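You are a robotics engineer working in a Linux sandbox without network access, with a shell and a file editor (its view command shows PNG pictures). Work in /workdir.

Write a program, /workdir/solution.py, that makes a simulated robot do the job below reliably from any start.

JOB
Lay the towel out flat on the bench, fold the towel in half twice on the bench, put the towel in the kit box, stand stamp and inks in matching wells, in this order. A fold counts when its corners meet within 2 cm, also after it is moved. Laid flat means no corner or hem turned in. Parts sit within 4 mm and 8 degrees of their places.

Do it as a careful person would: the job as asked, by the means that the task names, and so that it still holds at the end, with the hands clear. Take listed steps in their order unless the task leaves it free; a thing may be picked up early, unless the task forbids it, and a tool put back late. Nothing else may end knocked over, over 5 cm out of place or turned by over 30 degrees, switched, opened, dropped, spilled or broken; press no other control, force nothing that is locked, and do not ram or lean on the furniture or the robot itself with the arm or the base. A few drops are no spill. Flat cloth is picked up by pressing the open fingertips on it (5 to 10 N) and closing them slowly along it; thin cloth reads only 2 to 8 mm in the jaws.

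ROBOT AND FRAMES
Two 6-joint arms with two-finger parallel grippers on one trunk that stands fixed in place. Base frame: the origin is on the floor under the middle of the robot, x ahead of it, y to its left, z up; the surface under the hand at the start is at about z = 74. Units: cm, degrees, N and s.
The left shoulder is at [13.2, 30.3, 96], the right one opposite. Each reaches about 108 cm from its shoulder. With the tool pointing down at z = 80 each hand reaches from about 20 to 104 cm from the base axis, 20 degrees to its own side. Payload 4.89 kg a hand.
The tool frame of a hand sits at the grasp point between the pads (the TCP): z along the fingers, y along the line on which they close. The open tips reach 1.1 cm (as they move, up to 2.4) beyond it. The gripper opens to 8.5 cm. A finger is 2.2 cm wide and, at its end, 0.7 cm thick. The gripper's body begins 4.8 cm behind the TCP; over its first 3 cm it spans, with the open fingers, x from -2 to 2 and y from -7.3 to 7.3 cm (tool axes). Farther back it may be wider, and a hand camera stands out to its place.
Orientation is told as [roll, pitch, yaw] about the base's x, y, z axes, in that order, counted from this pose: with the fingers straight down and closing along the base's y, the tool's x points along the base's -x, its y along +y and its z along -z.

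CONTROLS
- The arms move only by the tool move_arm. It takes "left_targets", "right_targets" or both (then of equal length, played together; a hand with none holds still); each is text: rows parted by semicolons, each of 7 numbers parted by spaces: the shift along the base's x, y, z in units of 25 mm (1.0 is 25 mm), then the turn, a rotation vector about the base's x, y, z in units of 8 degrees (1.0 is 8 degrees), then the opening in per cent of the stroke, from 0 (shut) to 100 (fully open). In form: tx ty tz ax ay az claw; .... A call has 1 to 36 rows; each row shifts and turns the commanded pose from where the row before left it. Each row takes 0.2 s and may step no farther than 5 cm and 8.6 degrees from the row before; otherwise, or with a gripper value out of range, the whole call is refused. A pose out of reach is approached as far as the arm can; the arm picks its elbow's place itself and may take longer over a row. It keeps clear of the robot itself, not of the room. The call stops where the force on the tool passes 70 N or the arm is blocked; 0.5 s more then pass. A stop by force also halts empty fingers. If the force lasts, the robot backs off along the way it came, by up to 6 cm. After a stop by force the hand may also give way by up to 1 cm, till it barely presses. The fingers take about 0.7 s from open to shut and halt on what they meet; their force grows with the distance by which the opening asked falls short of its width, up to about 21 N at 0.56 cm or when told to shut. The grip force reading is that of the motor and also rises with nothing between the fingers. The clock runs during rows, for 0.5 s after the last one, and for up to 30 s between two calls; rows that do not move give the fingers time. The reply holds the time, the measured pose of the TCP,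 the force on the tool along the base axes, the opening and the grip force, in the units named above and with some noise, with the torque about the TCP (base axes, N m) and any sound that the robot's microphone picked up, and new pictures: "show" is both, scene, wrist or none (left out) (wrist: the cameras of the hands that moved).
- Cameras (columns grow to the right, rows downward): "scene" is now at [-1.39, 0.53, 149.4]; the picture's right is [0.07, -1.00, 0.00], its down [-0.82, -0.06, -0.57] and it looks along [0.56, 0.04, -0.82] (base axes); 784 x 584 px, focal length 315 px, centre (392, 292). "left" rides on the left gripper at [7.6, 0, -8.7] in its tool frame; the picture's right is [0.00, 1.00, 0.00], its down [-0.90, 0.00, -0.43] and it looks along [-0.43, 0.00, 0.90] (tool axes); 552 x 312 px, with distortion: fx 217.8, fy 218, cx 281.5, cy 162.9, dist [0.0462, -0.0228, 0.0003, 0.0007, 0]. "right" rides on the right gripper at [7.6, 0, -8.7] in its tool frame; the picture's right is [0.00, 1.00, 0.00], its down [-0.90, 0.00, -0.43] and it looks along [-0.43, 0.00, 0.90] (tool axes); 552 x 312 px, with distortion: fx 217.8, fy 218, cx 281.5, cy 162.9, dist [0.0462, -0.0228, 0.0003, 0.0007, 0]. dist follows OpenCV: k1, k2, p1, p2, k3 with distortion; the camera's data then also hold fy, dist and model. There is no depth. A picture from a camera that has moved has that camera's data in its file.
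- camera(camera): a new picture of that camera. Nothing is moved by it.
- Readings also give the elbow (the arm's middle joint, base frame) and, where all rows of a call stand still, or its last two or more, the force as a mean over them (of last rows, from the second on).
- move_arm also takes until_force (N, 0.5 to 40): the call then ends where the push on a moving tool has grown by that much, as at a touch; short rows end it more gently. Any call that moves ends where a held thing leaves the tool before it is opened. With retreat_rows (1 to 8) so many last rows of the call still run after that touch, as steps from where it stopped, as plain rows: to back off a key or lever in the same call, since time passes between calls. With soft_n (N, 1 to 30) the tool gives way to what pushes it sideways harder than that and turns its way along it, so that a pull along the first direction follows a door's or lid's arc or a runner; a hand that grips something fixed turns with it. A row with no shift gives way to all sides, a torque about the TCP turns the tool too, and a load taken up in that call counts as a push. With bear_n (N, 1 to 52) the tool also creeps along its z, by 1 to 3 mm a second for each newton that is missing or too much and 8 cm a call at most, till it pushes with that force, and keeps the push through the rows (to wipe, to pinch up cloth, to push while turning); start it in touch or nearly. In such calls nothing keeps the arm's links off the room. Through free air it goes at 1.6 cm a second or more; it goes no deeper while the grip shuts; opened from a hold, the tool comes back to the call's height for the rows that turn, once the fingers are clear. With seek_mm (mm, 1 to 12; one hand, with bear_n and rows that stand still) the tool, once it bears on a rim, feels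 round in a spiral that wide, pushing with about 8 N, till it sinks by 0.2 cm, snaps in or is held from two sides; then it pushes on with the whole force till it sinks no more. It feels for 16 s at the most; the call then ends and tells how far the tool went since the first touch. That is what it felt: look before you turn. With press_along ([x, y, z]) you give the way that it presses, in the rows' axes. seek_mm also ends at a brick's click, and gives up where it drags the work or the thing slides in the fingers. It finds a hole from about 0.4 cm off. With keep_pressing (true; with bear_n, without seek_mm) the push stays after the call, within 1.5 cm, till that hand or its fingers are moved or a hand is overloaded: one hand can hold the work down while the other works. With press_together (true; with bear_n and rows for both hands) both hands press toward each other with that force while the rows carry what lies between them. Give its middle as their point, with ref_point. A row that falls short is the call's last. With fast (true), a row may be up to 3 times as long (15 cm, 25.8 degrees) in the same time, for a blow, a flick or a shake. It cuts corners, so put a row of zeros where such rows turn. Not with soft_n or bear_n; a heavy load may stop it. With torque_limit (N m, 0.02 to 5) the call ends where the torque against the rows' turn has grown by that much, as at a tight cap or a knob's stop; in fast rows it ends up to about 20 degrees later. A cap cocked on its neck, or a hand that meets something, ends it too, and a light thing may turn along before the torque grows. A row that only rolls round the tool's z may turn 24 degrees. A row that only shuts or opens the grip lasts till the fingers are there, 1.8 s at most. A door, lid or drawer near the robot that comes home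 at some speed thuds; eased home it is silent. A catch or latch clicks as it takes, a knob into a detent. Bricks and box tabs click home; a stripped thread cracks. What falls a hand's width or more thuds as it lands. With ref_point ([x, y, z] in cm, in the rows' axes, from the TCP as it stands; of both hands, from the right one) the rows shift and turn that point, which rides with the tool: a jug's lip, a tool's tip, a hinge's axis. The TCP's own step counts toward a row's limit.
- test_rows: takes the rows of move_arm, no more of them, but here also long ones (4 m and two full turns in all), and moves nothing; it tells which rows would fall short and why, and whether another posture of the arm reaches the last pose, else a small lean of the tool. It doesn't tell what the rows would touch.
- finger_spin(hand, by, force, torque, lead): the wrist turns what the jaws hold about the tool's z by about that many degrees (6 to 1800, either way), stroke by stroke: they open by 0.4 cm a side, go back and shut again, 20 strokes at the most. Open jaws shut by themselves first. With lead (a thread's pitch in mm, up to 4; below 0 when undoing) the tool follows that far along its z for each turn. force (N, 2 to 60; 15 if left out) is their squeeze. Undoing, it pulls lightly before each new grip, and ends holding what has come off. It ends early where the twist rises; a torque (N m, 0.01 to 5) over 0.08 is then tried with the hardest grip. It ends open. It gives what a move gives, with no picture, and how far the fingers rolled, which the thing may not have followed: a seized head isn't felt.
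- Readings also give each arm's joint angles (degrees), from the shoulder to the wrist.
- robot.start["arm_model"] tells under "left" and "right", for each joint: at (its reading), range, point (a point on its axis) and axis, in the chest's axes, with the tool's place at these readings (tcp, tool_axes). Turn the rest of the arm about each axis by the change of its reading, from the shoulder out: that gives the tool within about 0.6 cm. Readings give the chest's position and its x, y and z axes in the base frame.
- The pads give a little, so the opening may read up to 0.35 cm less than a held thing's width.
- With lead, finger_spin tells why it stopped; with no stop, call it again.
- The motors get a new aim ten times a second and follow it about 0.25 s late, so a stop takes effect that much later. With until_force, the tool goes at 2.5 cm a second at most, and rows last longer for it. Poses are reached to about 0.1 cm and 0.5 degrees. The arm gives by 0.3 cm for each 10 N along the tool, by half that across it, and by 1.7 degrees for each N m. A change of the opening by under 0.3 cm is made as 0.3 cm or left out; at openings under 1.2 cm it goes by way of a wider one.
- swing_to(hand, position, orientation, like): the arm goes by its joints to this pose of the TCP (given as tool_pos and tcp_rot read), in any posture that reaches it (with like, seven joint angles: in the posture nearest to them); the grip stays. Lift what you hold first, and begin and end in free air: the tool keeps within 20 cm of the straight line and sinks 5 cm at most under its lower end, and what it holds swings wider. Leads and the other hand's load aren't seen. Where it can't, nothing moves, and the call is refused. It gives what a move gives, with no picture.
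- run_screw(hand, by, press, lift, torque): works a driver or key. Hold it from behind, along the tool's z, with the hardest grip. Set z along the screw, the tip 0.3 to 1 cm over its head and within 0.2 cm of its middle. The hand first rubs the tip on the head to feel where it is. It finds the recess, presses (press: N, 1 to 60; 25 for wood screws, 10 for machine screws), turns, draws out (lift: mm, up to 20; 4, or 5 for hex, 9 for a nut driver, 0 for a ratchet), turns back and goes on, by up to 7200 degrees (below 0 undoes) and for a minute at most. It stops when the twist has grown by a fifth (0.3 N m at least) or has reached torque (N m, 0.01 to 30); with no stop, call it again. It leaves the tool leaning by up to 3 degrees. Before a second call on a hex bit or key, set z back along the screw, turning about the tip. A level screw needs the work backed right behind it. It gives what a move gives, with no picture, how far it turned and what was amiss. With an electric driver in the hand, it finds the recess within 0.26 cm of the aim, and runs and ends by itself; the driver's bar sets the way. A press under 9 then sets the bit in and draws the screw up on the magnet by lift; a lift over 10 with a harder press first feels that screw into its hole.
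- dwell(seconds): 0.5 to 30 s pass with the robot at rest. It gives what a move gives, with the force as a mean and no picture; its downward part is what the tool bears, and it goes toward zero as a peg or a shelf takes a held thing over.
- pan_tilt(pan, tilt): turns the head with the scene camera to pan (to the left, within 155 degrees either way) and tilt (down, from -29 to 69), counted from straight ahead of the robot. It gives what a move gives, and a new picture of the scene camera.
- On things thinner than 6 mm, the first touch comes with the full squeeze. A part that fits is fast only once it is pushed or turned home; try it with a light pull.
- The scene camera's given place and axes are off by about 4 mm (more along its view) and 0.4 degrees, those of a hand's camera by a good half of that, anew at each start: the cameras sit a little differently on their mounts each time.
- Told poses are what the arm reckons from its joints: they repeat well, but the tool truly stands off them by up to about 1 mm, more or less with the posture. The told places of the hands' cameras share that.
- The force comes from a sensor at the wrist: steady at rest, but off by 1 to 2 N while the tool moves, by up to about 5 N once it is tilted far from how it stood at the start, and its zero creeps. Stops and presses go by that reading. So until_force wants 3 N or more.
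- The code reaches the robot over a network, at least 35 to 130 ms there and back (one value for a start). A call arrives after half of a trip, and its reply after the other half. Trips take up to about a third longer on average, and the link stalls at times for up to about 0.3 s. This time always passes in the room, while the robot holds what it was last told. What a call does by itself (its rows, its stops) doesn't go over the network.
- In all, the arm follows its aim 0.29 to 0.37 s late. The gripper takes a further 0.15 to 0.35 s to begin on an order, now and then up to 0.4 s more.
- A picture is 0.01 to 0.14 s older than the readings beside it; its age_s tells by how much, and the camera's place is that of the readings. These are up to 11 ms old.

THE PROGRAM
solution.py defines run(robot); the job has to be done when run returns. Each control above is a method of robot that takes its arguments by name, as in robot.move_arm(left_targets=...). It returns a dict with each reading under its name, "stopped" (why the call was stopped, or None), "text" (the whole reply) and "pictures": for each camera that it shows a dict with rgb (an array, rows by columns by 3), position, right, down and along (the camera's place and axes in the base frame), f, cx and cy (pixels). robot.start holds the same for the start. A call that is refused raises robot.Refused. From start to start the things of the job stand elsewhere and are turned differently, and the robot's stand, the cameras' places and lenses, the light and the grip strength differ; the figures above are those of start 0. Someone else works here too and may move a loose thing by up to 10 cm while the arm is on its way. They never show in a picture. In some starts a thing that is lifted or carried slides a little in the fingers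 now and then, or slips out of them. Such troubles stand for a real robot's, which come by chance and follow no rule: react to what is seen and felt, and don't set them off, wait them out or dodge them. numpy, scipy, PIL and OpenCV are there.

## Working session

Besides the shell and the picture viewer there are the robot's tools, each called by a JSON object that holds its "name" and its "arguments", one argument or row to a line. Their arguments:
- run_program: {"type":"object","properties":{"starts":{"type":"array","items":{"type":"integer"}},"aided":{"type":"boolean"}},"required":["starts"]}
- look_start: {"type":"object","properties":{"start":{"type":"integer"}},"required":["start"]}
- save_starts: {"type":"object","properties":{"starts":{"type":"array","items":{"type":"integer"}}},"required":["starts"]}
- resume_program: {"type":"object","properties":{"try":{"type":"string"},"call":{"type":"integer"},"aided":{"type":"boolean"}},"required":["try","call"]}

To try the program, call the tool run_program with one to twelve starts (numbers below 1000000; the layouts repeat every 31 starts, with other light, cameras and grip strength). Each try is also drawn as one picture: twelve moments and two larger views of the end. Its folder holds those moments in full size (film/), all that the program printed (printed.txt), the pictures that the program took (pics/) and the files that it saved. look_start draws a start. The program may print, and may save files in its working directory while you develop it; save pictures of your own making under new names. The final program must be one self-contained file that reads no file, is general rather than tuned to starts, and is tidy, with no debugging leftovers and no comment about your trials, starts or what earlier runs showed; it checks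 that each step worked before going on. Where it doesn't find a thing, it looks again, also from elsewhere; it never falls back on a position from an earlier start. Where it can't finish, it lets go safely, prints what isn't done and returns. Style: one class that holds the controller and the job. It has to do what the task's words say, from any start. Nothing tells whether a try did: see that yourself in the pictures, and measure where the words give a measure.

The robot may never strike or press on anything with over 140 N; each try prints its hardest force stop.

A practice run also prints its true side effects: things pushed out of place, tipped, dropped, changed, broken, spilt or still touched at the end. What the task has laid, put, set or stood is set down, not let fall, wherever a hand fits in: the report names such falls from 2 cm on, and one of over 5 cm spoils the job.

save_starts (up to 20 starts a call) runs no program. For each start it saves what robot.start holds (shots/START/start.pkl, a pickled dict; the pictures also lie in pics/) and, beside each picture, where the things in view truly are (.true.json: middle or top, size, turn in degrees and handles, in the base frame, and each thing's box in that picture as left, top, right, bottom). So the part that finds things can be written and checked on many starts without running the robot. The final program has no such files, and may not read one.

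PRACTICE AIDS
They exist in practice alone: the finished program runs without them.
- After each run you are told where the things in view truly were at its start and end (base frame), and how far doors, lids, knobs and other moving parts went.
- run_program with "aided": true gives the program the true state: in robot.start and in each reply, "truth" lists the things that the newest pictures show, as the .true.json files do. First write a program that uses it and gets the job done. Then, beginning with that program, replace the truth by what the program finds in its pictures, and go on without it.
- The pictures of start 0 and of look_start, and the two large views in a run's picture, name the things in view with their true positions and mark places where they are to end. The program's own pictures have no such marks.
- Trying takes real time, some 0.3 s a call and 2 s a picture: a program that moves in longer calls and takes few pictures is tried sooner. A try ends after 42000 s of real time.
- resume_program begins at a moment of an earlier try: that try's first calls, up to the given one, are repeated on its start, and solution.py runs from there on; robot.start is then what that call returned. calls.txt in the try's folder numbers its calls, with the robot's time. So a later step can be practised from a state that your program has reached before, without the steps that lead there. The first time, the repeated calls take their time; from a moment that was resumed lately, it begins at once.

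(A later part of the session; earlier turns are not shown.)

View /workdir/start0/pics/000_scene.png

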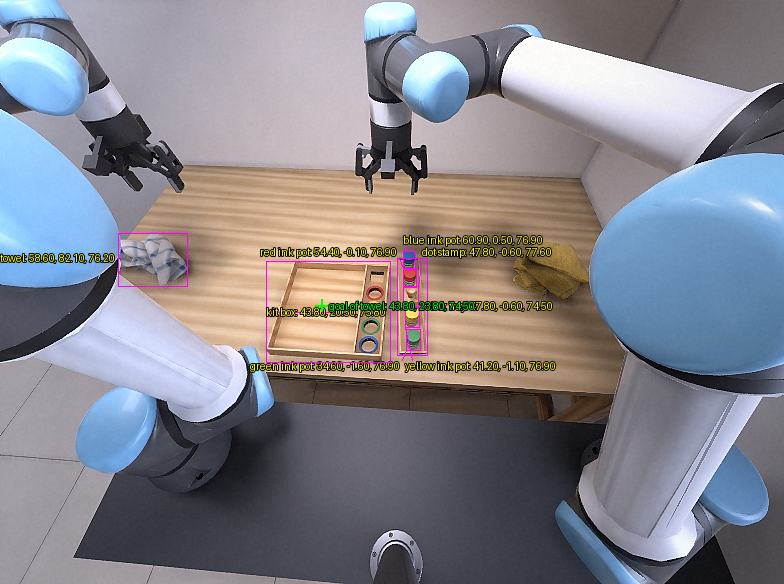

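```bash
cd /workdir && cat > dev/x.py <<'EOF'
@resumed
def run(j):
    shape=j.find_towel(); C=j.corners_of(shape); end_fold(j,shape,4.5,'right',4.4); G(j,'fold2')
    iron_along(j,'right',C['near']['right'].point+2.5*j.site.ahead,-j.site.left); shape=j.find_towel(); gaps(j,'ironed')
    m,u,L,W=rect(j,shape); u*=np.sign(u[1]); a=180-j.heading(u); j.park('left'); h='right'; goal=j.box.bay+[33.5,0]
    j.travel({h:j.at(m,86,0)}); shove(j,h,m,u,[(m+[5,0],0),(goal,a)]); j.towel_near=goal; j.park(h)
    shape=j.find_towel(); gaps(j,'moved'); j.park('left'); m,u,L,W=rect(j,shape); o=-u*np.sign(u[0]); bite=2.0
    pose=edge_pinch(j,h,m+L/2*o,o,bite,.7); G(j,'pinched'); p=j.pose(h); e=j.box.bay+(L/2-bite+.5)*o
    j.carry({h:[j.at(p[:2]+1*o,81,p[3],-25*o),j.at(e-3*o,80,p[3],-25*o),j.at(e,76,p[3],-25*o)]},step=1.2,ease=3,show='both'); gaps(j,'down')
    j.release({h:o}); j.towel_near=j.box.bay; j.park('right'); j.find_towel(); gaps(j,'boxed')
EOF
dev/build.sh dev/harness.py dev/saved.py dev/w9.py dev/x.py; grep -E '^>> (GAP|w)' runs/027_start12/log.txt | cut -c4-
```

```text
w 0.89
GAP fold2 14 03/12 3.0 0.8 01/23 3.1 2.2 02/13 2.7 1.7 [[2.3,-1.2,0.6],[0.0,0.8,0.2],[0.0,0.0,0.0],[0.9,1.3,1.6]] top 3.1
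GAP ironed 22 03/12 1.4 0.7 01/23 2.8 1.8 02/13 2.3 2.2 [[0.0,0.0,0.0],[-1.6,2.3,0.2],[-1.6,1.6,0.0],[-0.8,0.4,1.1]] top 2.4
GAP moved 31 03/12 1.3 0.8 01/23 2.9 1.8 02/13 2.3 2.3 [[0.0,0.0,0.0],[-2.4,-1.6,0.2],[-1.6,-1.6,0.0],[-0.4,-0.8,1.0]] top 2.4
w 0.35
GAP pinched 37 03/12 1.6 0.7 01/23 2.7 1.5 02/13 2.2 1.8 [[1.6,1.5,0.1],[-0.7,-0.0,0.2],[0.0,0.0,0.0],[0.7,0.7,1.1]] top 4.0
GAP down 39 03/12 1.7 1.6 01/23 1.8 2.3 02/13 1.3 1.3 [[1.0,1.4,1.2],[0.0,0.0,0.6],[1.6,0.4,0.6],[-0.5,0.6,1.6]] top 4.4
GAP boxed 44 03/12 1.8 1.7 01/23 1.9 2.4 02/13 1.3 1.3 [[1.1,1.4,1.2],[0.0,0.0,0.6],[1.7,0.4,0.6],[-0.5,0.6,1.6]] top 2.8
```

{"name": "resume_program", "arguments": {
  "try": "017_start12",
  "call": 125,
  "aided": true
}}

```text
start 12: the program ran to its end; ended at 369 s after 39 calls; force stops 0; side effects: towel is still touched; picture: runs/028_start12/film.png
truly, at the start (base frame, cm): towel middle [57.1, 67.9, 76.3], its own corners [[51.2, 80.2, 74.1], [62.8, 69.7, 74.1], [49.2, 58.2, 74.5], [58.3, 79.4, 75.4]], 19% lying open; bench top [62.3, 10.5, 74.0], turned -90.0 degrees; kit box top [38.8, 18.8, 74.5], turned -90.0 degrees; dot stamp middle [40.7, -8.0, 77.6], turned -177.0 degrees; red ink pot middle [47.3, -7.6, 76.9], turned -87.0 degrees; yellow ink pot middle [34.1, -8.3, 76.9], turned -87.0 degrees; green ink pot middle [27.5, -8.6, 76.9], turned -87.0 degrees; blue ink pot middle [53.9, -7.3, 76.9], turned -87.0 degrees; kit box middle [38.8, 15.5, 75.8], turned -90.0 degrees; ink tray middle [40.7, -8.0, 74.5], turned -87.0 degrees
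truly, at the end (base frame, cm): towel middle [39.9, 18.7, 75.4], its own corners [[51.5, 11.1, 75.1], [50.2, 10.3, 74.8], [51.1, 10.5, 74.6], [51.3, 11.0, 76.1]], 24% lying open; bench top [62.3, 10.5, 74.0], turned -90.0 degrees; kit box top [38.8, 18.8, 74.5], turned -90.0 degrees; yellow ink pot middle [34.1, -8.3, 76.9], turned -87.0 degrees; green ink pot middle [27.5, -8.6, 76.9], turned -87.0 degrees; blue ink pot middle [53.9, -7.3, 76.9], turned -87.0 degrees; kit box middle [38.8, 15.5, 75.8], turned -90.0 degrees; ink tray middle [40.7, -8.0, 74.5], turned -87.0 degrees
EXC  RuntimeError(self.state["stopped"] or "a hand did not get to its place")
RuntimeError: a hand did not get to its place
```

```bash
cd /workdir && dev/last.sh 3 3
```

```text
w 0.81
fold2 14 03/12 2.5 0.9 01/23 1.8 2.4 02/13 1.2 1.8 [[0.9,-0.6,0.6],[0.0,0.9,0.2],[0.0,0.0,0.0],[0.5,1.5,1.8]] top 3.2
ironed 22 03/12 1.0 0.8 01/23 1.9 1.7 02/13 1.3 2.2 [[0.7,-1.0,0.3],[0.0,0.8,0.2],[0.0,0.0,0.0],[0.5,-1.0,1.3]] top 2.6
moved 31 03/12 1.0 0.8 01/23 1.9 1.8 02/13 1.3 2.3 [[1.0,0.7,0.3],[-0.8,-0.0,0.2],[0.0,0.0,0.0],[1.1,0.5,1.3]] top 2.6
w 0.41
pinched 37 03/12 1.0 0.8 01/23 1.9 1.7 02/13 1.3 2.1 [[1.0,0.7,0.3],[-0.8,-0.0,0.2],[0.0,0.0,0.0],[0.9,0.5,1.3]] top 4.5
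timeError: a hand did not get to its place
```

View /workdir/tmp/a.png

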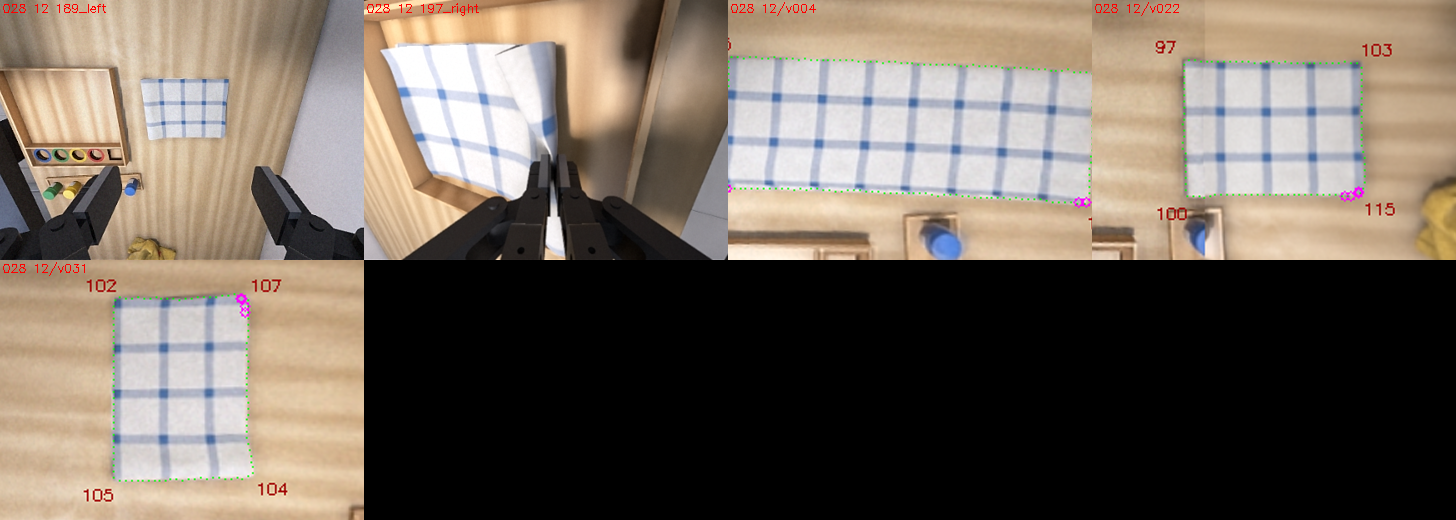

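```bash
cd /workdir && grep -E '^3[5-9] ' runs/028_start12/log.txt; python3 dev/rep.py 028_start12:39 | head -20; grep -E '^3[8-9] ' runs/027_start12/log.txt
```

```text
35 t359 r211   r[62.2,18.4,74.2,89.6,16.3,0.2] F[-2.8,-0.6,8.6] w0.41 
36 t361 r221 lift  r[62.2,18.4,75.3,89.6,16.2,0.1] F[0.1,-0.2,0.3] w0.41 
37 t361 r222  scene 
38 t368 r286 carry  r[30.0,18.7,78.1,89.6,25.0,-0.3] F[0.6,-0.5,0.4] w0.41 
39 t369 r295 carry  r[30.0,18.7,78.0,89.6,25.0,-0.3] F[0.8,-0.7,0.3] w0.41 
028_start12 39 right hand out of reach, approached as far as the arm can: row 1 (row 1: the arm would meet the other arm; short by 2.4 cm and 0.0 degrees) | right joints allow a turn about the tool's z of: [200.0, -140.0] [-36.0, -7.2, 0.0, 114.4, 107.5, 90.2, -36.0] [65.7, 36.7, 0.0, 102.8, 150.1, 112.8, -26.0]
38 t368 r240 carry  r[30.9,18.7,76.4,89.8,25.3,0.0] F[0.6,-0.4,0.0] w0.35 
39 t369 r248 carry  r[30.7,18.6,76.0,89.8,24.8,-0.2] F[0.7,-0.6,0.7] w0.35 
```

```bash
cd /workdir && cat > dev/x.py <<'EOF'
@resumed
def run(j):
    shape=j.find_towel(); C=j.corners_of(shape); end_fold(j,shape,4.5,'right',4.4); G(j,'fold2')
    iron_along(j,'right',C['near']['right'].point+2.5*j.site.ahead,-j.site.left); shape=j.find_towel(); gaps(j,'ironed')
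    m,u,L,W=rect(j,shape); u*=np.sign(u[1]); h='left'; j.park('right'); bite=2.0
    pose=edge_pinch(j,h,m+L/2*u,u,bite,.7); G(j,'pinched'); p=j.pose(h); b=m-L/2*u
    j.carry({h:[j.at(p[:2]-1*u,82,p[3],-20*u),j.at(b+12*u,74+L-3,p[3]),j.at(b+9*u,74+L+6,p[3])]},step=1.5,ease=4,show='both'); gaps(j,'hang')
    o=-j.box.along; yaw=p[3]+j.wrap(j.heading(o)-j.heading(u)); tail=j.box.bay-L/2*o
    j.carry({h:[j.at(tail,74+L+6,yaw)]},step=1.5,ease=8,show='scene'); gaps(j,'over')
    last=j.laying_pose(h,tail+(L-1.5)*o,76.3,yaw,o)
    j.carry({h:[j.at(tail-o,74.5+L,yaw),j.at(tail+5*o,74.5+L-4,yaw),j.at(tail+(L-6)*o,74.5+7,yaw,last[4:6]/2),last]},step=1.2,ease=3,show='both'); gaps(j,'down')
    j.release({h:o}); j.towel_near=j.box.bay; j.find_towel(); gaps(j,'boxed')
EOF
dev/build.sh dev/harness.py dev/saved.py dev/w9.py dev/x.py
```

```text
(no output)
```

{"name": "resume_program", "arguments": {
  "try": "017_start12",
  "call": 125,
  "aided": true
}}

```text
start 12: the program ran to its end; ended at 361 s after 35 calls; force stops 0; side effects: none; picture: runs/029_start12/film.png
truly, at the start (base frame, cm): towel middle [57.1, 67.9, 76.3], its own corners [[51.2, 80.2, 74.1], [62.8, 69.7, 74.1], [49.2, 58.2, 74.5], [58.3, 79.4, 75.4]], 19% lying open; bench top [62.3, 10.5, 74.0], turned -90.0 degrees; kit box top [38.8, 18.8, 74.5], turned -90.0 degrees; dot stamp middle [40.7, -8.0, 77.6], turned -177.0 degrees; red ink pot middle [47.3, -7.6, 76.9], turned -87.0 degrees; yellow ink pot middle [34.1, -8.3, 76.9], turned -87.0 degrees; green ink pot middle [27.5, -8.6, 76.9], turned -87.0 degrees; blue ink pot middle [53.9, -7.3, 76.9], turned -87.0 degrees; kit box middle [38.8, 15.5, 75.8], turned -90.0 degrees; ink tray middle [40.7, -8.0, 74.5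], turned -87.0 degrees
truly, at the end (base frame, cm): towel middle [38.9, 19.4, 76.2], its own corners [[55.9, 18.9, 74.6], [44.9, 18.5, 74.6], [46.9, 14.8, 74.6], [46.6, 13.2, 75.6]], 24% lying open; bench top [62.3, 10.5, 74.0], turned -90.0 degrees; kit box top [38.8, 18.8, 74.5], turned -90.0 degrees; dot stamp middle [40.7, -8.0, 77.6], turned -177.0 degrees; red ink pot middle [47.3, -7.6, 76.9], turned -87.0 degrees; yellow ink pot middle [34.1, -8.3, 76.9], turned -87.0 degrees; green ink pot middle [27.5, -8.6, 76.9], turned -87.0 degrees; blue ink pot middle [53.9, -7.3, 76.9], turned -87.0 degrees; yellow t-shirt middle [57.0, -47.5, 76.2], its own corners (two of the hem, then the upper outer ends) [[51.9, -49.8, 74.3], [57.4, -46.9, 74.2], [60.2, -53.7, 74.1], [52.6, -36.0, 74.1]], the middle of its top edge [61.5, -44.0, 74.2], 22% lying open; ink tray middle [40.7, -8.0, 74.5], turned -87.0 degrees; kit box middle [38.8, 15.5, 75.8], turned -90.0 degrees
```

```bash
cd /workdir && dev/last.sh 3 3; d=$(ls -d runs/*_start* | tail -1); rm tmp/a.png; python3 dev/crop.py tmp/a.png 4 $(ls $d/pics/*_scene.png | tail -3 | sed 's/$/@350,270,130/') $(ls $d/v*.png | tail -1 | sed 's/$/@180,180,100/')
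```

```text
w 0.76
fold2 14 03/12 2.8 0.9 01/23 2.6 1.7 02/13 1.9 1.1 [[1.3,-1.4,0.2],[0.0,0.9,0.2],[0.0,0.0,0.0],[0.5,1.1,1.2]] top 3.3
ironed 22 03/12 1.4 0.8 01/23 2.6 1.7 02/13 1.9 2.1 [[1.3,-1.4,0.1],[0.0,0.8,0.2],[0.0,0.0,0.0],[0.7,-0.9,1.3]] top 2.8
w 1.0
pinched 28 03/12 1.5 0.8 01/23 2.6 1.6 02/13 2.0 1.9 [[1.3,-1.5,0.1],[0.0,0.8,0.2],[0.0,0.0,0.0],[0.7,-0.7,1.2]] top 3.1
hang 29 03/12 9.9 13.3 01/23 12.3 4.3 02/13 9.9 16.2 [[0.0,0.0,0.0],[4.5,11.4,0.0],[-5.8,5.5,5.9],[-5.8,1.7,7.9]] top 31.0
over 30 03/12 9.5 7.8 01/23 7.9 3.8 02/13 9.3 10.7 [[0.0,0.0,0.0],[-7.9,-0.0,0.5],[-5.2,-5.0,5.9],[-2.0,-4.9,7.9]] top 30.9
down 31 03/12 8.0 4.3 01/23 7.6 1.9 02/13 6.7 5.7 [[0.0,0.0,0.0],[-7.6,-0.4,0.5],[-5.3,-4.0,0.5],[-5.5,-5.6,1.5]] top 5.7
boxed 35 03/12 11.0 4.2 01/23 11.0 1.9 02/13 9.9 5.7 [[0.0,0.0,0.5],[-11.0,-0.4,0.5],[-9.0,-4.1,0.5],[-9.3,-5.7,1.5]] top 5.6
```

View /workdir/tmp/a.png

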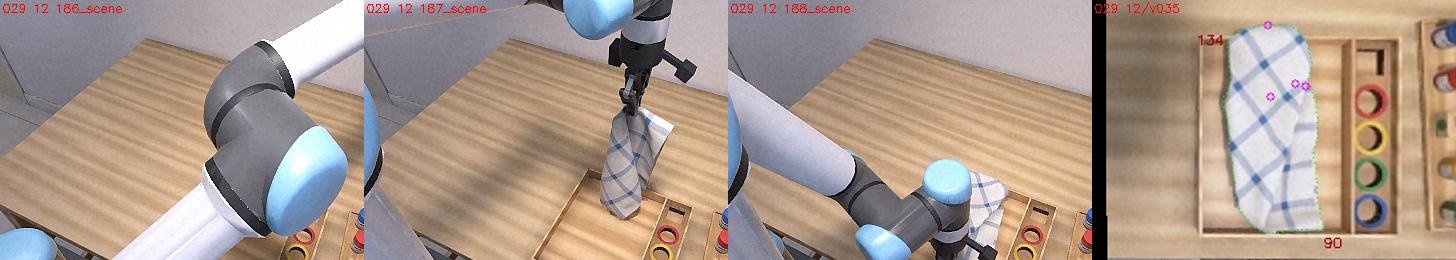

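```bash
cd /workdir && python3 tmp/g.py; cat dev/crop.py dev/t5.py | head -40; for d in runs/017_*; do echo $d $(grep -E '>> GAP (fold1|ironed) ' $d/log.txt | cut -d' ' -f4); done
```

```text
015_start0 [2 3] [0.23, 0.23] -1.4 hands [0.7,-1.2,-0.1] [1.6,1.8,0.6] tips [1.7,0.6,0.8] [2.1,1.2,0.6] ironed [1.3,0.9,0.6] [1.3,1.7,0.5]
015_start1 [2 3] [0.19, 0.27] 0.2 hands [1.3,-1.6,0.2] [1.4,1.5,0.9] tips [0.7,-1.4,1.1] [0.9,1.9,1.2] ironed [-0.2,-0.5,-0.1] [1.4,1.7,1.5]
015_start11 [2 3] [0.19, 0.23] 2.3 hands [0.6,-1.4,1.1] [1.4,3.9,0.9] tips [1.0,-1.0,1.0] [1.4,4.0,0.9] ironed [1.2,-0.3,1.6] [1.7,2.9,1.3]
015_start15 [0 1] [0.11, 0.22] -0.4 hands [0.4,-1.2,0.2] [1.2,1.1,0.2] tips [0.4,-1.0,0.3] [1.5,0.2,0.9] ironed [-0.8,-0.3,-0.1] [3.6,-0.2,0.3]
017_start1 [1 0] [0.19, 0.15] 0.1 hands [1.1,-0.6,0.4] [1.7,1.9,1.1] tips [1.0,-0.8,0.5] [0.8,1.9,2.0] ironed [0.6,-0.1,0.6] [0.1,0.2,0.9]
017_start11 [0 1] [0.19, 0.23] 0.9 hands [1.6,-3.2,1.1] [1.2,-0.1,1.1] tips [0.6,-3.6,1.7] [1.6,-0.6,1.2] ironed [-1.9,-1.7,1.5] [1.0,0.1,1.0]
017_start12 [0 1] [0.16, 0.11] -1.3 hands [1.5,-1.2,1.1] [1.2,1.0,1.1] tips [1.3,-0.6,1.9] [0.9,1.0,1.6] ironed [0.7,0.7,0.2] [-0.0,0.9,0.4]
017_start18 [0 1] [0.22, 0.22] -1.8 hands [0.3,-1.8,-1.0] [0.8,0.8,0.4] tips [-0.0,-1.5,-0.4] [0.5,0.2,1.5] ironed [0.3,0.4,0.0] [-0.2,0.9,-0.2]
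017_start25 [2 3] [0.17, 0.24] -7.1 hands [0.2,-0.1,0.5] [-0.0,2.2,1.1] tips [-0.3,-0.6,0.6] [0.8,1.5,1.0] ironed [-0.6,-0.3,0.9] [1.5,1.8,1.3]
017_start29 [2 3] [0.21, 0.29] -2.1 hands [0.9,-1.9,0.3] [1.9,1.8,-0.1] tips [-0.0,-1.9,1.4] [0.8,1.1,1.6] ironed [-1.1,-0.0,0.3] [0.2,0.5,-0.1]
017_start7 [0 1] [0.12, 0.27] -0.3 hands [0.2,-0.7,1.1] [1.2,-0.1,-0.1] tips [0.2,-0.5,1.2] [0.5,-0.2,0.9] ironed [-0.4,-0.4,0.1] [1.7,-0.6,-0.5]
# crop.py out cols files... : crops round the towel (true centre from states.pkl, nearest camera position)
import sys,json,cv2,numpy as np,os
sys.path.insert(0,'dev'); from t5 import recs
out,cols=sys.argv[1],int(sys.argv[2]); T=[]
for f in sys.argv[3:]:
    f,_,spec=f.partition('@'); im=cv2.imread(f)
    if spec: x,y,h=map(float,spec.split(','))
    else: x,y,h=im.shape[1]/2,im.shape[0]/2,im.shape[0]/2
    s=130/h
    T.append(cv2.warpAffine(im,np.float32([[s,0,182-s*x],[0,s,130-s*y]]),(364,260),flags=cv2.INTER_CUBIC)); cv2.putText(T[-1],f[5:8]+' '+f.split('start')[1].replace('/pics/',' ')[:-4],(2,12),0,.4,(0,0,255))
T+=[T[0]*0]*(-len(T)%cols); cv2.imwrite(out,np.vstack([np.hstack(T[i:i+cols]) for i in range(0,len(T),cols)]))
import pickle,sys,numpy as np
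np.set_printoptions(precision=1,suppress=True,linewidth=200)
def recs(run):
    o=[]
    with open(run+'/states.pkl','rb') as f:
        while True:
            try:o.append(pickle.load(f))
            except EOFError:return o
if __name__=='__main__':
  for run in sys.argv[1:]:
    R=recs(run); seen=[int(l.split()[2]) for l in open(run+'/log.txt') if l.startswith('>> SEEN')]
    print(run)
    for r in R:
        if r[0] in seen:
            t=r[3]['towel']; K=np.array(t['own_corners'])
            if t['lies_open']>0.88:
                s=np.cross(K[1,:2]-K[0,:2],K[3,:2]-K[0,:2])>0
                print(r[0],t['lies_open'],'up' if s else 'dn','near','01' if K[:2,0].mean()<K[2:,0].mean() else '23',K[:,2]-74.1,np.linalg.norm(np.roll(K,-1,0)[:,:2]-K[:,:2],axis=1),t['top_z'])
runs/017_start1 122 132
runs/017_start11 187 197
runs/017_start12 114 125
runs/017_start18 170 179
runs/017_start2
runs/017_start25
runs/017_start29 166 176
runs/017_start7 178 188
```

```bash
cd /workdir && rm -f tmp/a.png; python3 - <<'EOF'
import cv2,numpy as np
T=[]
for s,a,b in ((1,122,132),(11,187,197),(12,114,125),(18,170,179),(29,166,176),(7,178,188)):
    r=[]
    for n in (a,b):
        im=cv2.imread(f'runs/017_start{s}/v{n}.png')[115:245,40:320]; im=cv2.resize(im,None,fx=1.4,fy=1.4,interpolation=cv2.INTER_CUBIC); cv2.putText(im,f'{s} {n}',(2,12),0,.45,(0,0,255)); r.append(im)
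    T.append(np.hstack(r))
cv2.imwrite('tmp/a.png',np.vstack([np.hstack(T[i:i+2]) for i in (0,2,4)]))
EOF
```

```text
(no output)
```

View /workdir/tmp/a.png

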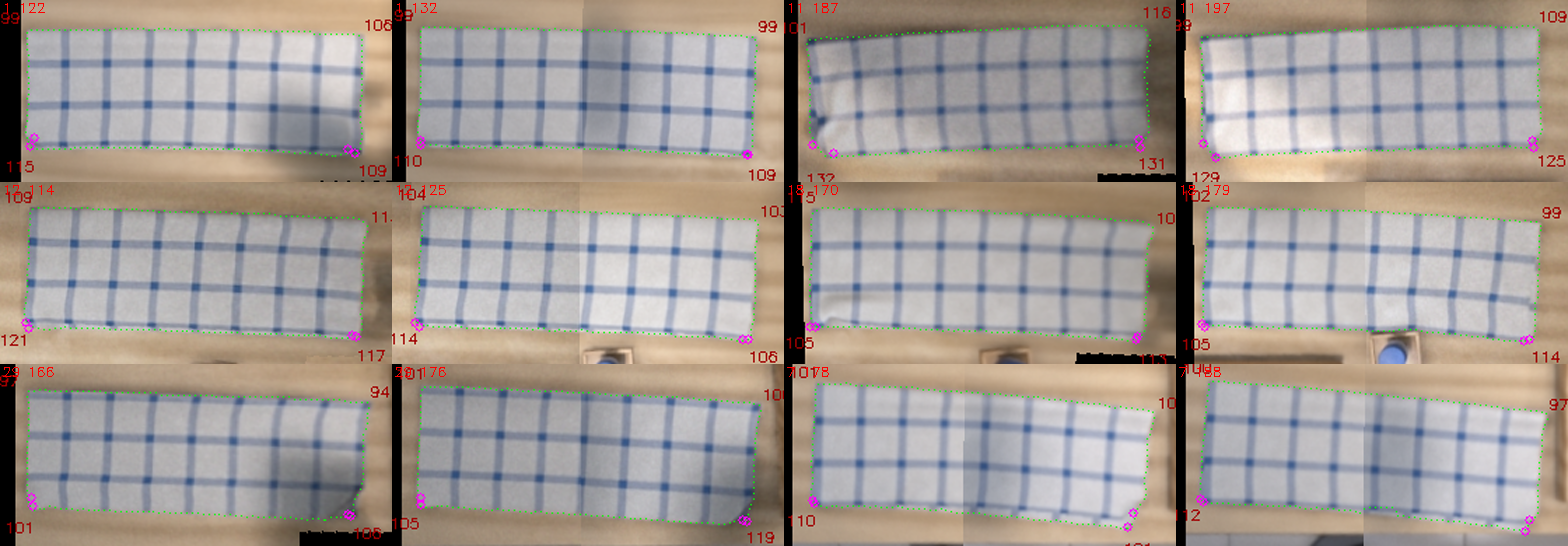

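```bash
cd /workdir && rm -f tmp/a.png; F=""; for s in 7 29 11 25; do n=$(grep '>> FLAT' runs/017_start$s/log.txt | cut -d' ' -f3); grep "SEEN $n " runs/017_start$s/log.txt; F="$F runs/017_start$s/v$n.png@180,180,105"; done; grep -E '^>> ' runs/017_start7/log.txt | tail -22 | cut -c1-150; ls runs/017_start7/pics | tail -12 | tr '\n' ' '; python3 dev/crop.py tmp/a.png 4 $F
```

```text
>> SEEN 162 area 101 true 0.99 [34.8 47.4 34.  48. ] [0.6 1.2 1.  1.1] 0.9 Z [0.3 0.8 1.3 0. ] [46.2 33.3 44.7 33.8]
>> SEEN 143 area 101 true 0.98 [34.6 47.2 34.5 47.7] [0.6 0.8 1.1 1.1] 0.9 Z [1.2 0.9 0.  0.8] [44.8 33.3 46.2 32.7]
>> SEEN 166 area 101 true 1.0 [34.5 47.5 33.9 47.8] [0.6 0.7 0.5 0.3] 0.5 Z [0.  0.3 0.  0. ] [47.3 33.9 46.4 34. ]
>> SEEN 143 area 103 true 1.0 [34.8 47.6 34.7 47.8] [0.5 0.4 0.2 1.1] 0.8 Z [0.  0.9 0.  0. ] [46.8 34.2 45.8 32.8]
>> pinch 143 l w 0.2 c3 [-0.   0.2  1.6] lean 2 sw 0 r w 0.0 c2 [ 1.9  0.3 -1. ] lean 2 sw 0
>> pinch 151 r w 0.2 c2 [0.  1.  0.7] lean 2 sw 0
>> spread done 157
>> SEEN 162 area 101 true 0.99 [34.8 47.4 34.  48. ] [0.6 1.2 1.  1.1] 0.9 Z [0.3 0.8 1.3 0. ] [46.2 33.3 44.7 33.8]
>> FLAT 162
>> pinch 170 l w 0.16 c0 [-0.   0.2  0.2] lean 2 sw 0 r w 0.27 c1 [0.1 0.2 1.1] lean 2 sw 0
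>> SEEN 178 area 51 true 0.51 [17.1 47.2 17.4 48.3] [0.7 0.1 1.4 0.5] 1.1 Z [0.2 1.1 1.1 0. ] [45.7  2.1 45.2  0.5]
>> GAP fold1 178 03/12 0.6 2.1 [-0.5, -0.2, 0.2] [1.9, -0.9, 0.0] top 1.7
>> iron done 183
>> SEEN 188 area 51 true 0.51 [17.  48.3 17.  48.2] [0.5 0.2 1.2 0.3] 1.1 Z [0.1 0.2 0.7 0. ] [46.7  1.8 46.5  0.6]
>> GAP ironed 188 03/12 0.6 1.9 [-0.4, -0.4, 0.1] [1.7, -0.7, -0.5] top 1.4
>> plan ('far', 'near') left
>> pinch 197 l w 0.23 c3 [-6.9  7.7 -0.4] lean 2 sw 0 r w 0.27 c3 [ 0.1  0.  -0.5] lean 30 sw 0
>> GAP pinched 198 03/12 1.6 2.0 [-0.6, -0.6, 1.3] [1.8, -0.6, -0.5] top 3.5
>> GAP mid 199 03/12 1.6 2.0 [-0.6, -0.6, 1.4] [1.8, -0.6, -0.5] top 18.8
>> GAP down 200 03/12 2.1 1.9 01/23 3.8 5.0 02/13 4.5 3.6 [[1.9,1.1,3.3],[0.0,0.0,0.2],[-1.7,0.6,0.7],[3.2,1.0,1.6]] top 4.2
>> SEEN 205 area 25 true 0.24 [17.9 28.5 19.1 18. ] [0.7 0.9 6.5 0.2] 6.7 Z [2.  0.2 0.6 0.6] [4.7 1.9 8.3 3.1]
>> GAP fold2 205 03/12 3.4 1.9 01/23 5.1 8.3 02/13 6.8 6.6 [[4.6,-1.1,2.0],[0.0,0.0,0.2],[-1.8,0.6,0.6],[6.5,1.3,0.6]] top 5.1
>> iron done 207
>> iron done 212
>> SEEN 217 area 20 true 0.24 [14.9 22.9 12.6 21.1] [0.6 0.1 1.7 0.2] 4.0 Z [2.8 0.4 0.6 0.6] [5.2 1.5 8.  1.8]
>> GAP ironed2 217 03/12 2.8 1.5 01/23 5.7 8.0 02/13 7.0 6.7 [[5.2,0.1,2.8],[0.0,0.0,0.4],[-1.4,0.6,0.6],[6.6,1.2,0.6]] top 4.7
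240_scene.json 240_scene.png 245_left.json 245_left.png 247_left.json 247_left.png 255_left.json 255_left.png 258_left.json 258_left.png 260_left.json 260_left.png 
```

View /workdir/tmp/a.png

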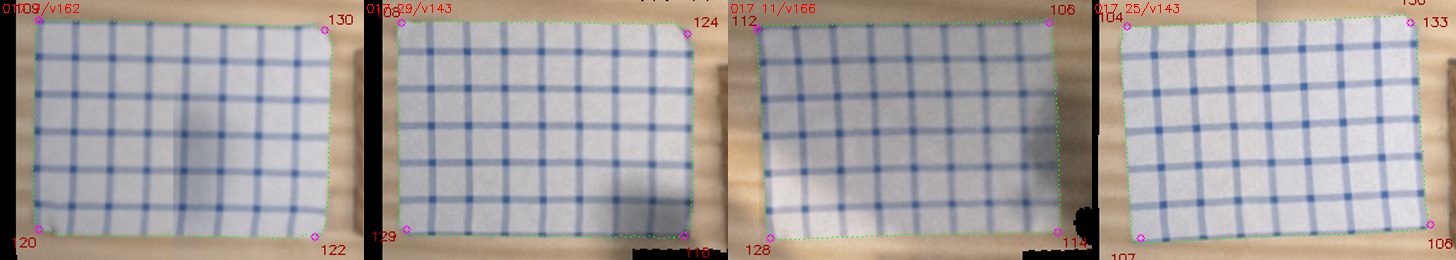

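```bash
cd /workdir && for d in runs/01[567]_*; do grep -E '^>> (SEEN|iron done)' $d/log.txt | grep -B1 -A1 'iron done' | grep SEEN | awk '$5>80' | cut -d' ' -f3,7- | sed "s/^/${d:5} /; s/_start/_/"; done | head -30
```

```text
016_0 177 0.96 [32.7 45.1 35.3 47.6] [2.2 0.6 0.1 1. ] 1.5 Z [2.3 0.  0.1 1.4] [44.1 34.5 45.4 30.6]
016_0 191 0.99 [34.5 47.4 34.  47.5] [0.9 0.4 0.1 0. ] 0.6 Z [0.9 0.  0.  1.9] [47.1 34.3 46.6 33.8]
016_1 81 0.98 [34.1 46.7 34.1 47.4] [0.8 1.  0.5 0.3] 0.7 Z [0.6 0.8 0.  0. ] [44.8 32.7 47.2 33.5]
016_11 80 0.98 [34.4 46.6 34.1 47.6] [0.4 1.  0.5 1.2] 1.0 Z [0.3 0.6 0.  0.9] [45.8 33.5 45.1 33.5]
016_16 57 0.97 [34.6 47.3 32.7 47. ] [0.4 1.5 3.  0.3] 2.2 Z [0.  0.  1.4 0.2] [47.2 33.9 41.  28.7]
016_16 71 0.99 [34.2 47.7 34.2 46.5] [0.3 1.2 0.4 0.4] 0.9 Z [0.  0.  1.5 2.3] [46.8 33.9 44.6 33.3]
016_17 82 0.96 [32.9 46.9 35.2 45.7] [0.2 0.8 1.6 0.3] 1.2 Z [0.7 0.  0.  0. ] [45.5 34.  47.5 31.5]
016_17 100 0.99 [33.7 47.8 34.5 46.6] [0.1 0.3 0.3 0.5] 0.3 Z [0.3 0.  0.  0. ] [46.8 34.4 47.4 34.3]
016_3 65 0.94 [32.2 46.8 32.5 47.6] [1.8 0.3 0.3 0.5] 1.5 Z [0.  0.1 0.9 0. ] [46.6 30.3 45.9 28.9]
016_3 79 0.94 [32.5 47.5 31.9 47.6] [0.2 0.2 0.6 0.1] 0.8 Z [0. 0. 0. 0.] [47.5 30.5 46.5 31.3]
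016_3 94 0.94 [32.5 47.4 32.6 47.4] [0.1 0.3 0.2 0.1] 0.3 Z [0. 0. 0. 0.] [47.5 30.9 47.2 31.2]
016_3 113 1.0 [34.6 47.1 34.5 47.6] [0.3 0.2 1.  0.3] 0.7 Z [1.2 1.1 0.1 0.4] [46.2 34.1 47.2 33.9]
016_5 206 0.95 [33.3 45.2 35.  48.4] [0.9 0.5 0.2 1.1] 0.7 Z [2.  0.  0.  0.6] [44.9 34.1 47.  31.1]
016_5 220 1.0 [35.  48.2 34.4 48.4] [0.5 0.6 0.3 0.4] 0.4 Z [0.  0.  0.  0.7] [47.  34.3 47.1 33.9]
016_8 153 0.95 [34.7 46.1 33.1 46.5] [2.1 0.6 0.1 0.7] 1.5 Z [0.  0.7 0.9 0. ] [44.9 32.7 45.6 31.1]
016_8 170 0.98 [34.4 46.9 33.3 47.5] [0.4 0.3 0.6 0.2] 0.7 Z [0.  0.8 0.1 0. ] [47.2 34.5 46.2 34.6]
017_1 85 0.94 [34.  46.  33.3 47.5] [0.7 0.7 2.2 0.9] 1.6 Z [0.  0.  1.6 2.3] [47.  33.3 42.1 31.2]
017_1 99 0.99 [34.1 47.7 34.2 47. ] [0.2 0.8 0.9 0.1] 0.6 Z [0.  0.  1.2 0. ] [47.3 34.2 46.  34.3]
017_11 153 0.98 [34.6 46.5 34.1 47.6] [2.1 1.8 0.8 0.5] 1.5 Z [0.  0.3 0.  1.4] [46.  33.8 44.5 29.9]
017_11 166 1.0 [34.5 47.5 33.9 47.8] [0.6 0.7 0.5 0.3] 0.5 Z [0.  0.3 0.  0. ] [47.3 33.9 46.4 34. ]
017_12 85 0.96 [35.3 46.7 32.1 47.6] [1.6 0.5 0.5 0.3] 1.3 Z [0. 0. 0. 0.] [47.  30.4 45.7 34. ]
017_12 99 1.0 [34.2 47.7 34.1 47.3] [0.1 0.4 0.3 0.5] 0.4 Z [0.1 0.  0.  0. ] [47.3 34.4 47.1 34.2]
017_18 117 0.97 [34.7 47.4 33.1 47.1] [0.7 2.3 1.6 0.2] 1.7 Z [0.1 1.2 1.3 2.4] [47.1 32.  42.1 31.5]
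017_18 131 0.99 [34.2 47.3 33.8 47. ] [0.2 0.8 0.5 0.2] 0.7 Z [0.1 1.3 0.7 2.2] [47.2 34.  46.  33.8]
017_18 137 0.98 [34.8 45.8 34.1 47.3] [0.9 0.4 0.3 0.1] 0.8 Z [0.  1.4 0.7 2.1] [47.3 33.6 44.8 33.6]
017_18 151 0.98 [34.4 47.3 34.3 47.2] [0.2 0.8 0.3 0.3] 0.5 Z [0.1 0.9 0.8 2.1] [47.5 34.2 46.2 34. ]
017_25 81 0.96 [34.6 47.1 34.1 47.1] [0.6 0.4 1.4 0.7] 1.0 Z [1.  0.1 0.9 1.2] [46.  33.2 44.4 31.6]
017_25 96 0.97 [34.1 47.3 35.  47.4] [0.5 0.4 1.5 0.7] 1.1 Z [1.  0.  0.8 1.2] [46.7 33.3 44.8 32. ]
017_25 110 0.98 [34.2 47.3 35.2 47.3] [0.5 0.3 1.5 0.5] 1.0 Z [0.9 0.  0.8 1.2] [46.7 33.4 44.8 32.1]
017_25 128 0.96 [33.3 46.7 34.1 48.6] [0.7 0.6 0.4 1.8] 1.3 Z [0. 1. 0. 0.] [44.6 32.1 45.5 32.3]
```

```bash
cd /workdir && grep -E '^(179|18[0-3]) ' runs/017_start7/log.txt | cut -c1-170;  grep -E '^(16[7-9]|17[0-1]) ' runs/017_start29/log.txt | cut -c1-170; grep -E '^>> pinch' runs/017_start11/log.txt | tail -4; tail -5 runs/017_start25/log.txt | cut -c1-200; cat tmp/src_016/60_fold.py; python3 - <<'EOF'
import sys; sys.path.insert(0,'dev')
from off import *
for s in LAY:
    j=job(s); print(s,j.site.centre,j.site.angle,j.box.bay,end=' | ')
EOF
```

```text
179 t456 r1147 iron/touch_down/travel  l[45.0,41.9,76.8,-138.5,0.1,0.1] F[0.2,0.4,0.6] w0.0 r[41.4,3.1,76.8,-50.4,-0.3,0.2] F[-0.4,0.1,0.1] w0.0 
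180 t458 r1153 iron/touch_down  l[45.0,41.8,74.2,-138.5,0.0,0.0] F[-0.1,0.1,0.9] w0.0 stopped in row 9 (left hand): the force on the tool changed by as much as was asked;
181 t461 r1163 iron/touch_down  r[41.5,3.2,74.2,-50.4,-0.3,0.2] F[-0.4,0.4,1.5] w0.0 stopped in row 9 (right hand): the force on the tool changed by as much as was asked;
182 t464 r1178 iron/stroke  l[43.3,43.9,73.9,-138.5,0.1,-0.1] F[-0.1,0.0,4.1] w5.34 r[39.4,1.4,73.9,-50.4,-0.2,-0.2] F[-0.5,0.2,4.1] w5.34 
183 t466 r1182 iron/lift  l[43.2,43.8,82.7,-138.5,0.2,-0.1] F[0.1,0.3,-0.9] w5.3 r[39.4,1.4,82.7,-50.4,-0.1,-0.1] F[-0.4,0.0,-0.5] w5.34 
167 t372 r1121 iron/touch_down/travel  l[55.9,12.5,76.9,-137.1,-0.1,0.1] F[-0.3,0.2,0.8] w0.0 r[54.3,-26.7,76.8,-48.4,0.1,-0.1] F[-0.3,0.8,1.0] w0.0 
168 t374 r1126 iron/touch_down  l[56.0,12.4,74.2,-137.1,-0.2,0.2] F[-0.4,0.0,2.3] w0.0 stopped in row 10 (left hand): the force on the tool changed by as much as was aske
169 t377 r1136 iron/touch_down  r[54.3,-26.7,74.2,-48.4,0.1,-0.1] F[-0.9,0.5,2.3] w0.0 stopped in row 9 (right hand): the force on the tool changed by as much as was aske
170 t380 r1151 iron/stroke  l[54.1,14.4,73.8,-137.2,0.1,-0.1] F[-0.7,0.7,4.6] w5.36 r[52.3,-28.4,74.0,-48.3,0.1,-0.0] F[0.2,1.2,3.7] w5.36 
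171 t382 r1156 iron/lift  l[54.1,14.3,82.7,-137.2,-0.1,0.1] F[-0.8,-0.2,0.4] w5.36 r[52.2,-28.4,82.9,-48.3,0.2,0.1] F[-0.2,0.7,0.2] w5.36 
>> pinch 143 l w 0.3 c3 [ 0.1 -0.1  0.8] lean 2 sw 0 r w 0.19 c2 [-0.  -0.2  0.9] lean 2 sw 0
>> pinch 174 l w 0.0 c0 [ 1.9 -0.5 -1.2] lean 2 sw 0 r w 0.23 c1 [ 0.  -0.8 -0.1] lean 10 sw 0
>> pinch 182 l w 0.19 c0 [ 0.1 -0.9  0.7] lean 2 sw 0
>> pinch 206 l w 0.34 c2 [-9.5 -2.8 -0.4] lean 20 sw 15 r w 0.23 c2 [ 0.1 -0.2 -0.2] lean 2 sw 0
    ~~~~~~~^^^^^^^^^^^^^^^^^^
  File "solution.py", line 322, in go
    raise RuntimeError(self.state["stopped"] or "a hand did not get to its place")
RuntimeError: a hand did not get to its place

    # ------------------------------------------------------------------ folding

    def fold_lengthwise(self, shape):
        """Bring the far corners over onto the near ones."""
        corners = self.corners_of(shape)
        grips = self.take(self.plan_pair(shape, corners["far"]))
        paths, outs = {}, {hand: corners["near"][hand].out for hand in HANDS}
        for hand, grip in grips.items():
            start = self.shifted(self.pose(hand), z=BENCH_Z + 1.0)
            last = self.laying_pose(hand, corners["near"][hand].point - 2.5 * outs[hand], BENCH_Z + 1.2,
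                                    grip.pose[3] + grip.turn, outs[hand])
            paths[hand] = [(1 - part) * start + part * last + [0, 0, rise, 0, 0, 0]
                           for part, rise in ((0.12, 4.5), (0.42, 11), (0.58, 11), (0.88, 4.5), (1, 0))]
        self.carry(paths, step=2.0, ease=3)
        self.release(outs)

0 [83.  5.] 0.0 [43.8 23.8] | 1 [65. 20.] 0.0 [ 58.8 -21.2] | 2 [83.  1.] 0.0 [43.8 18.8] | 3 [65. 30.] 0.0 [ 58.8 -11.2] | 4 [69. 35.] 0.0 [63.8 -6.2] | 5 [79. 15.] 0.0 [ 73.8 -26.2] | 6 [70. 25.] 0.0 [ 63.8 -16.2] | 7 [60. 25.] 0.0 [ 53.8 -16.2] | 8 [81. -2.] 5.0 [ 43.8 -16.2] | 9 [75. 20.] 0.0 [ 68.8 -21.2] | 11 [78.  6.] 0.0 [38.8 -1.2] | 12 [79.  1.] 0.0 [38.8 18.8] | 15 [79. 25.] 0.0 [ 73.8 -16.2] | 16 [87.  6.] -5.0 [48.8 28.8] | 17 [84. 28.] -5.0 [ 78.8 -11.2] | 18 [87.  4.] 0.0 [48.8 23.8] | 22 [62. 58.] -10.0 [53.8 18.8] | 25 [65. 10.] 0.0 [ 58.8 -31.2] | 26 [79. 24.] -20.0 [ 48.8 -11.2] | 29 [70. -5.] 0.0 [ 63.8 -46.2] | 
```

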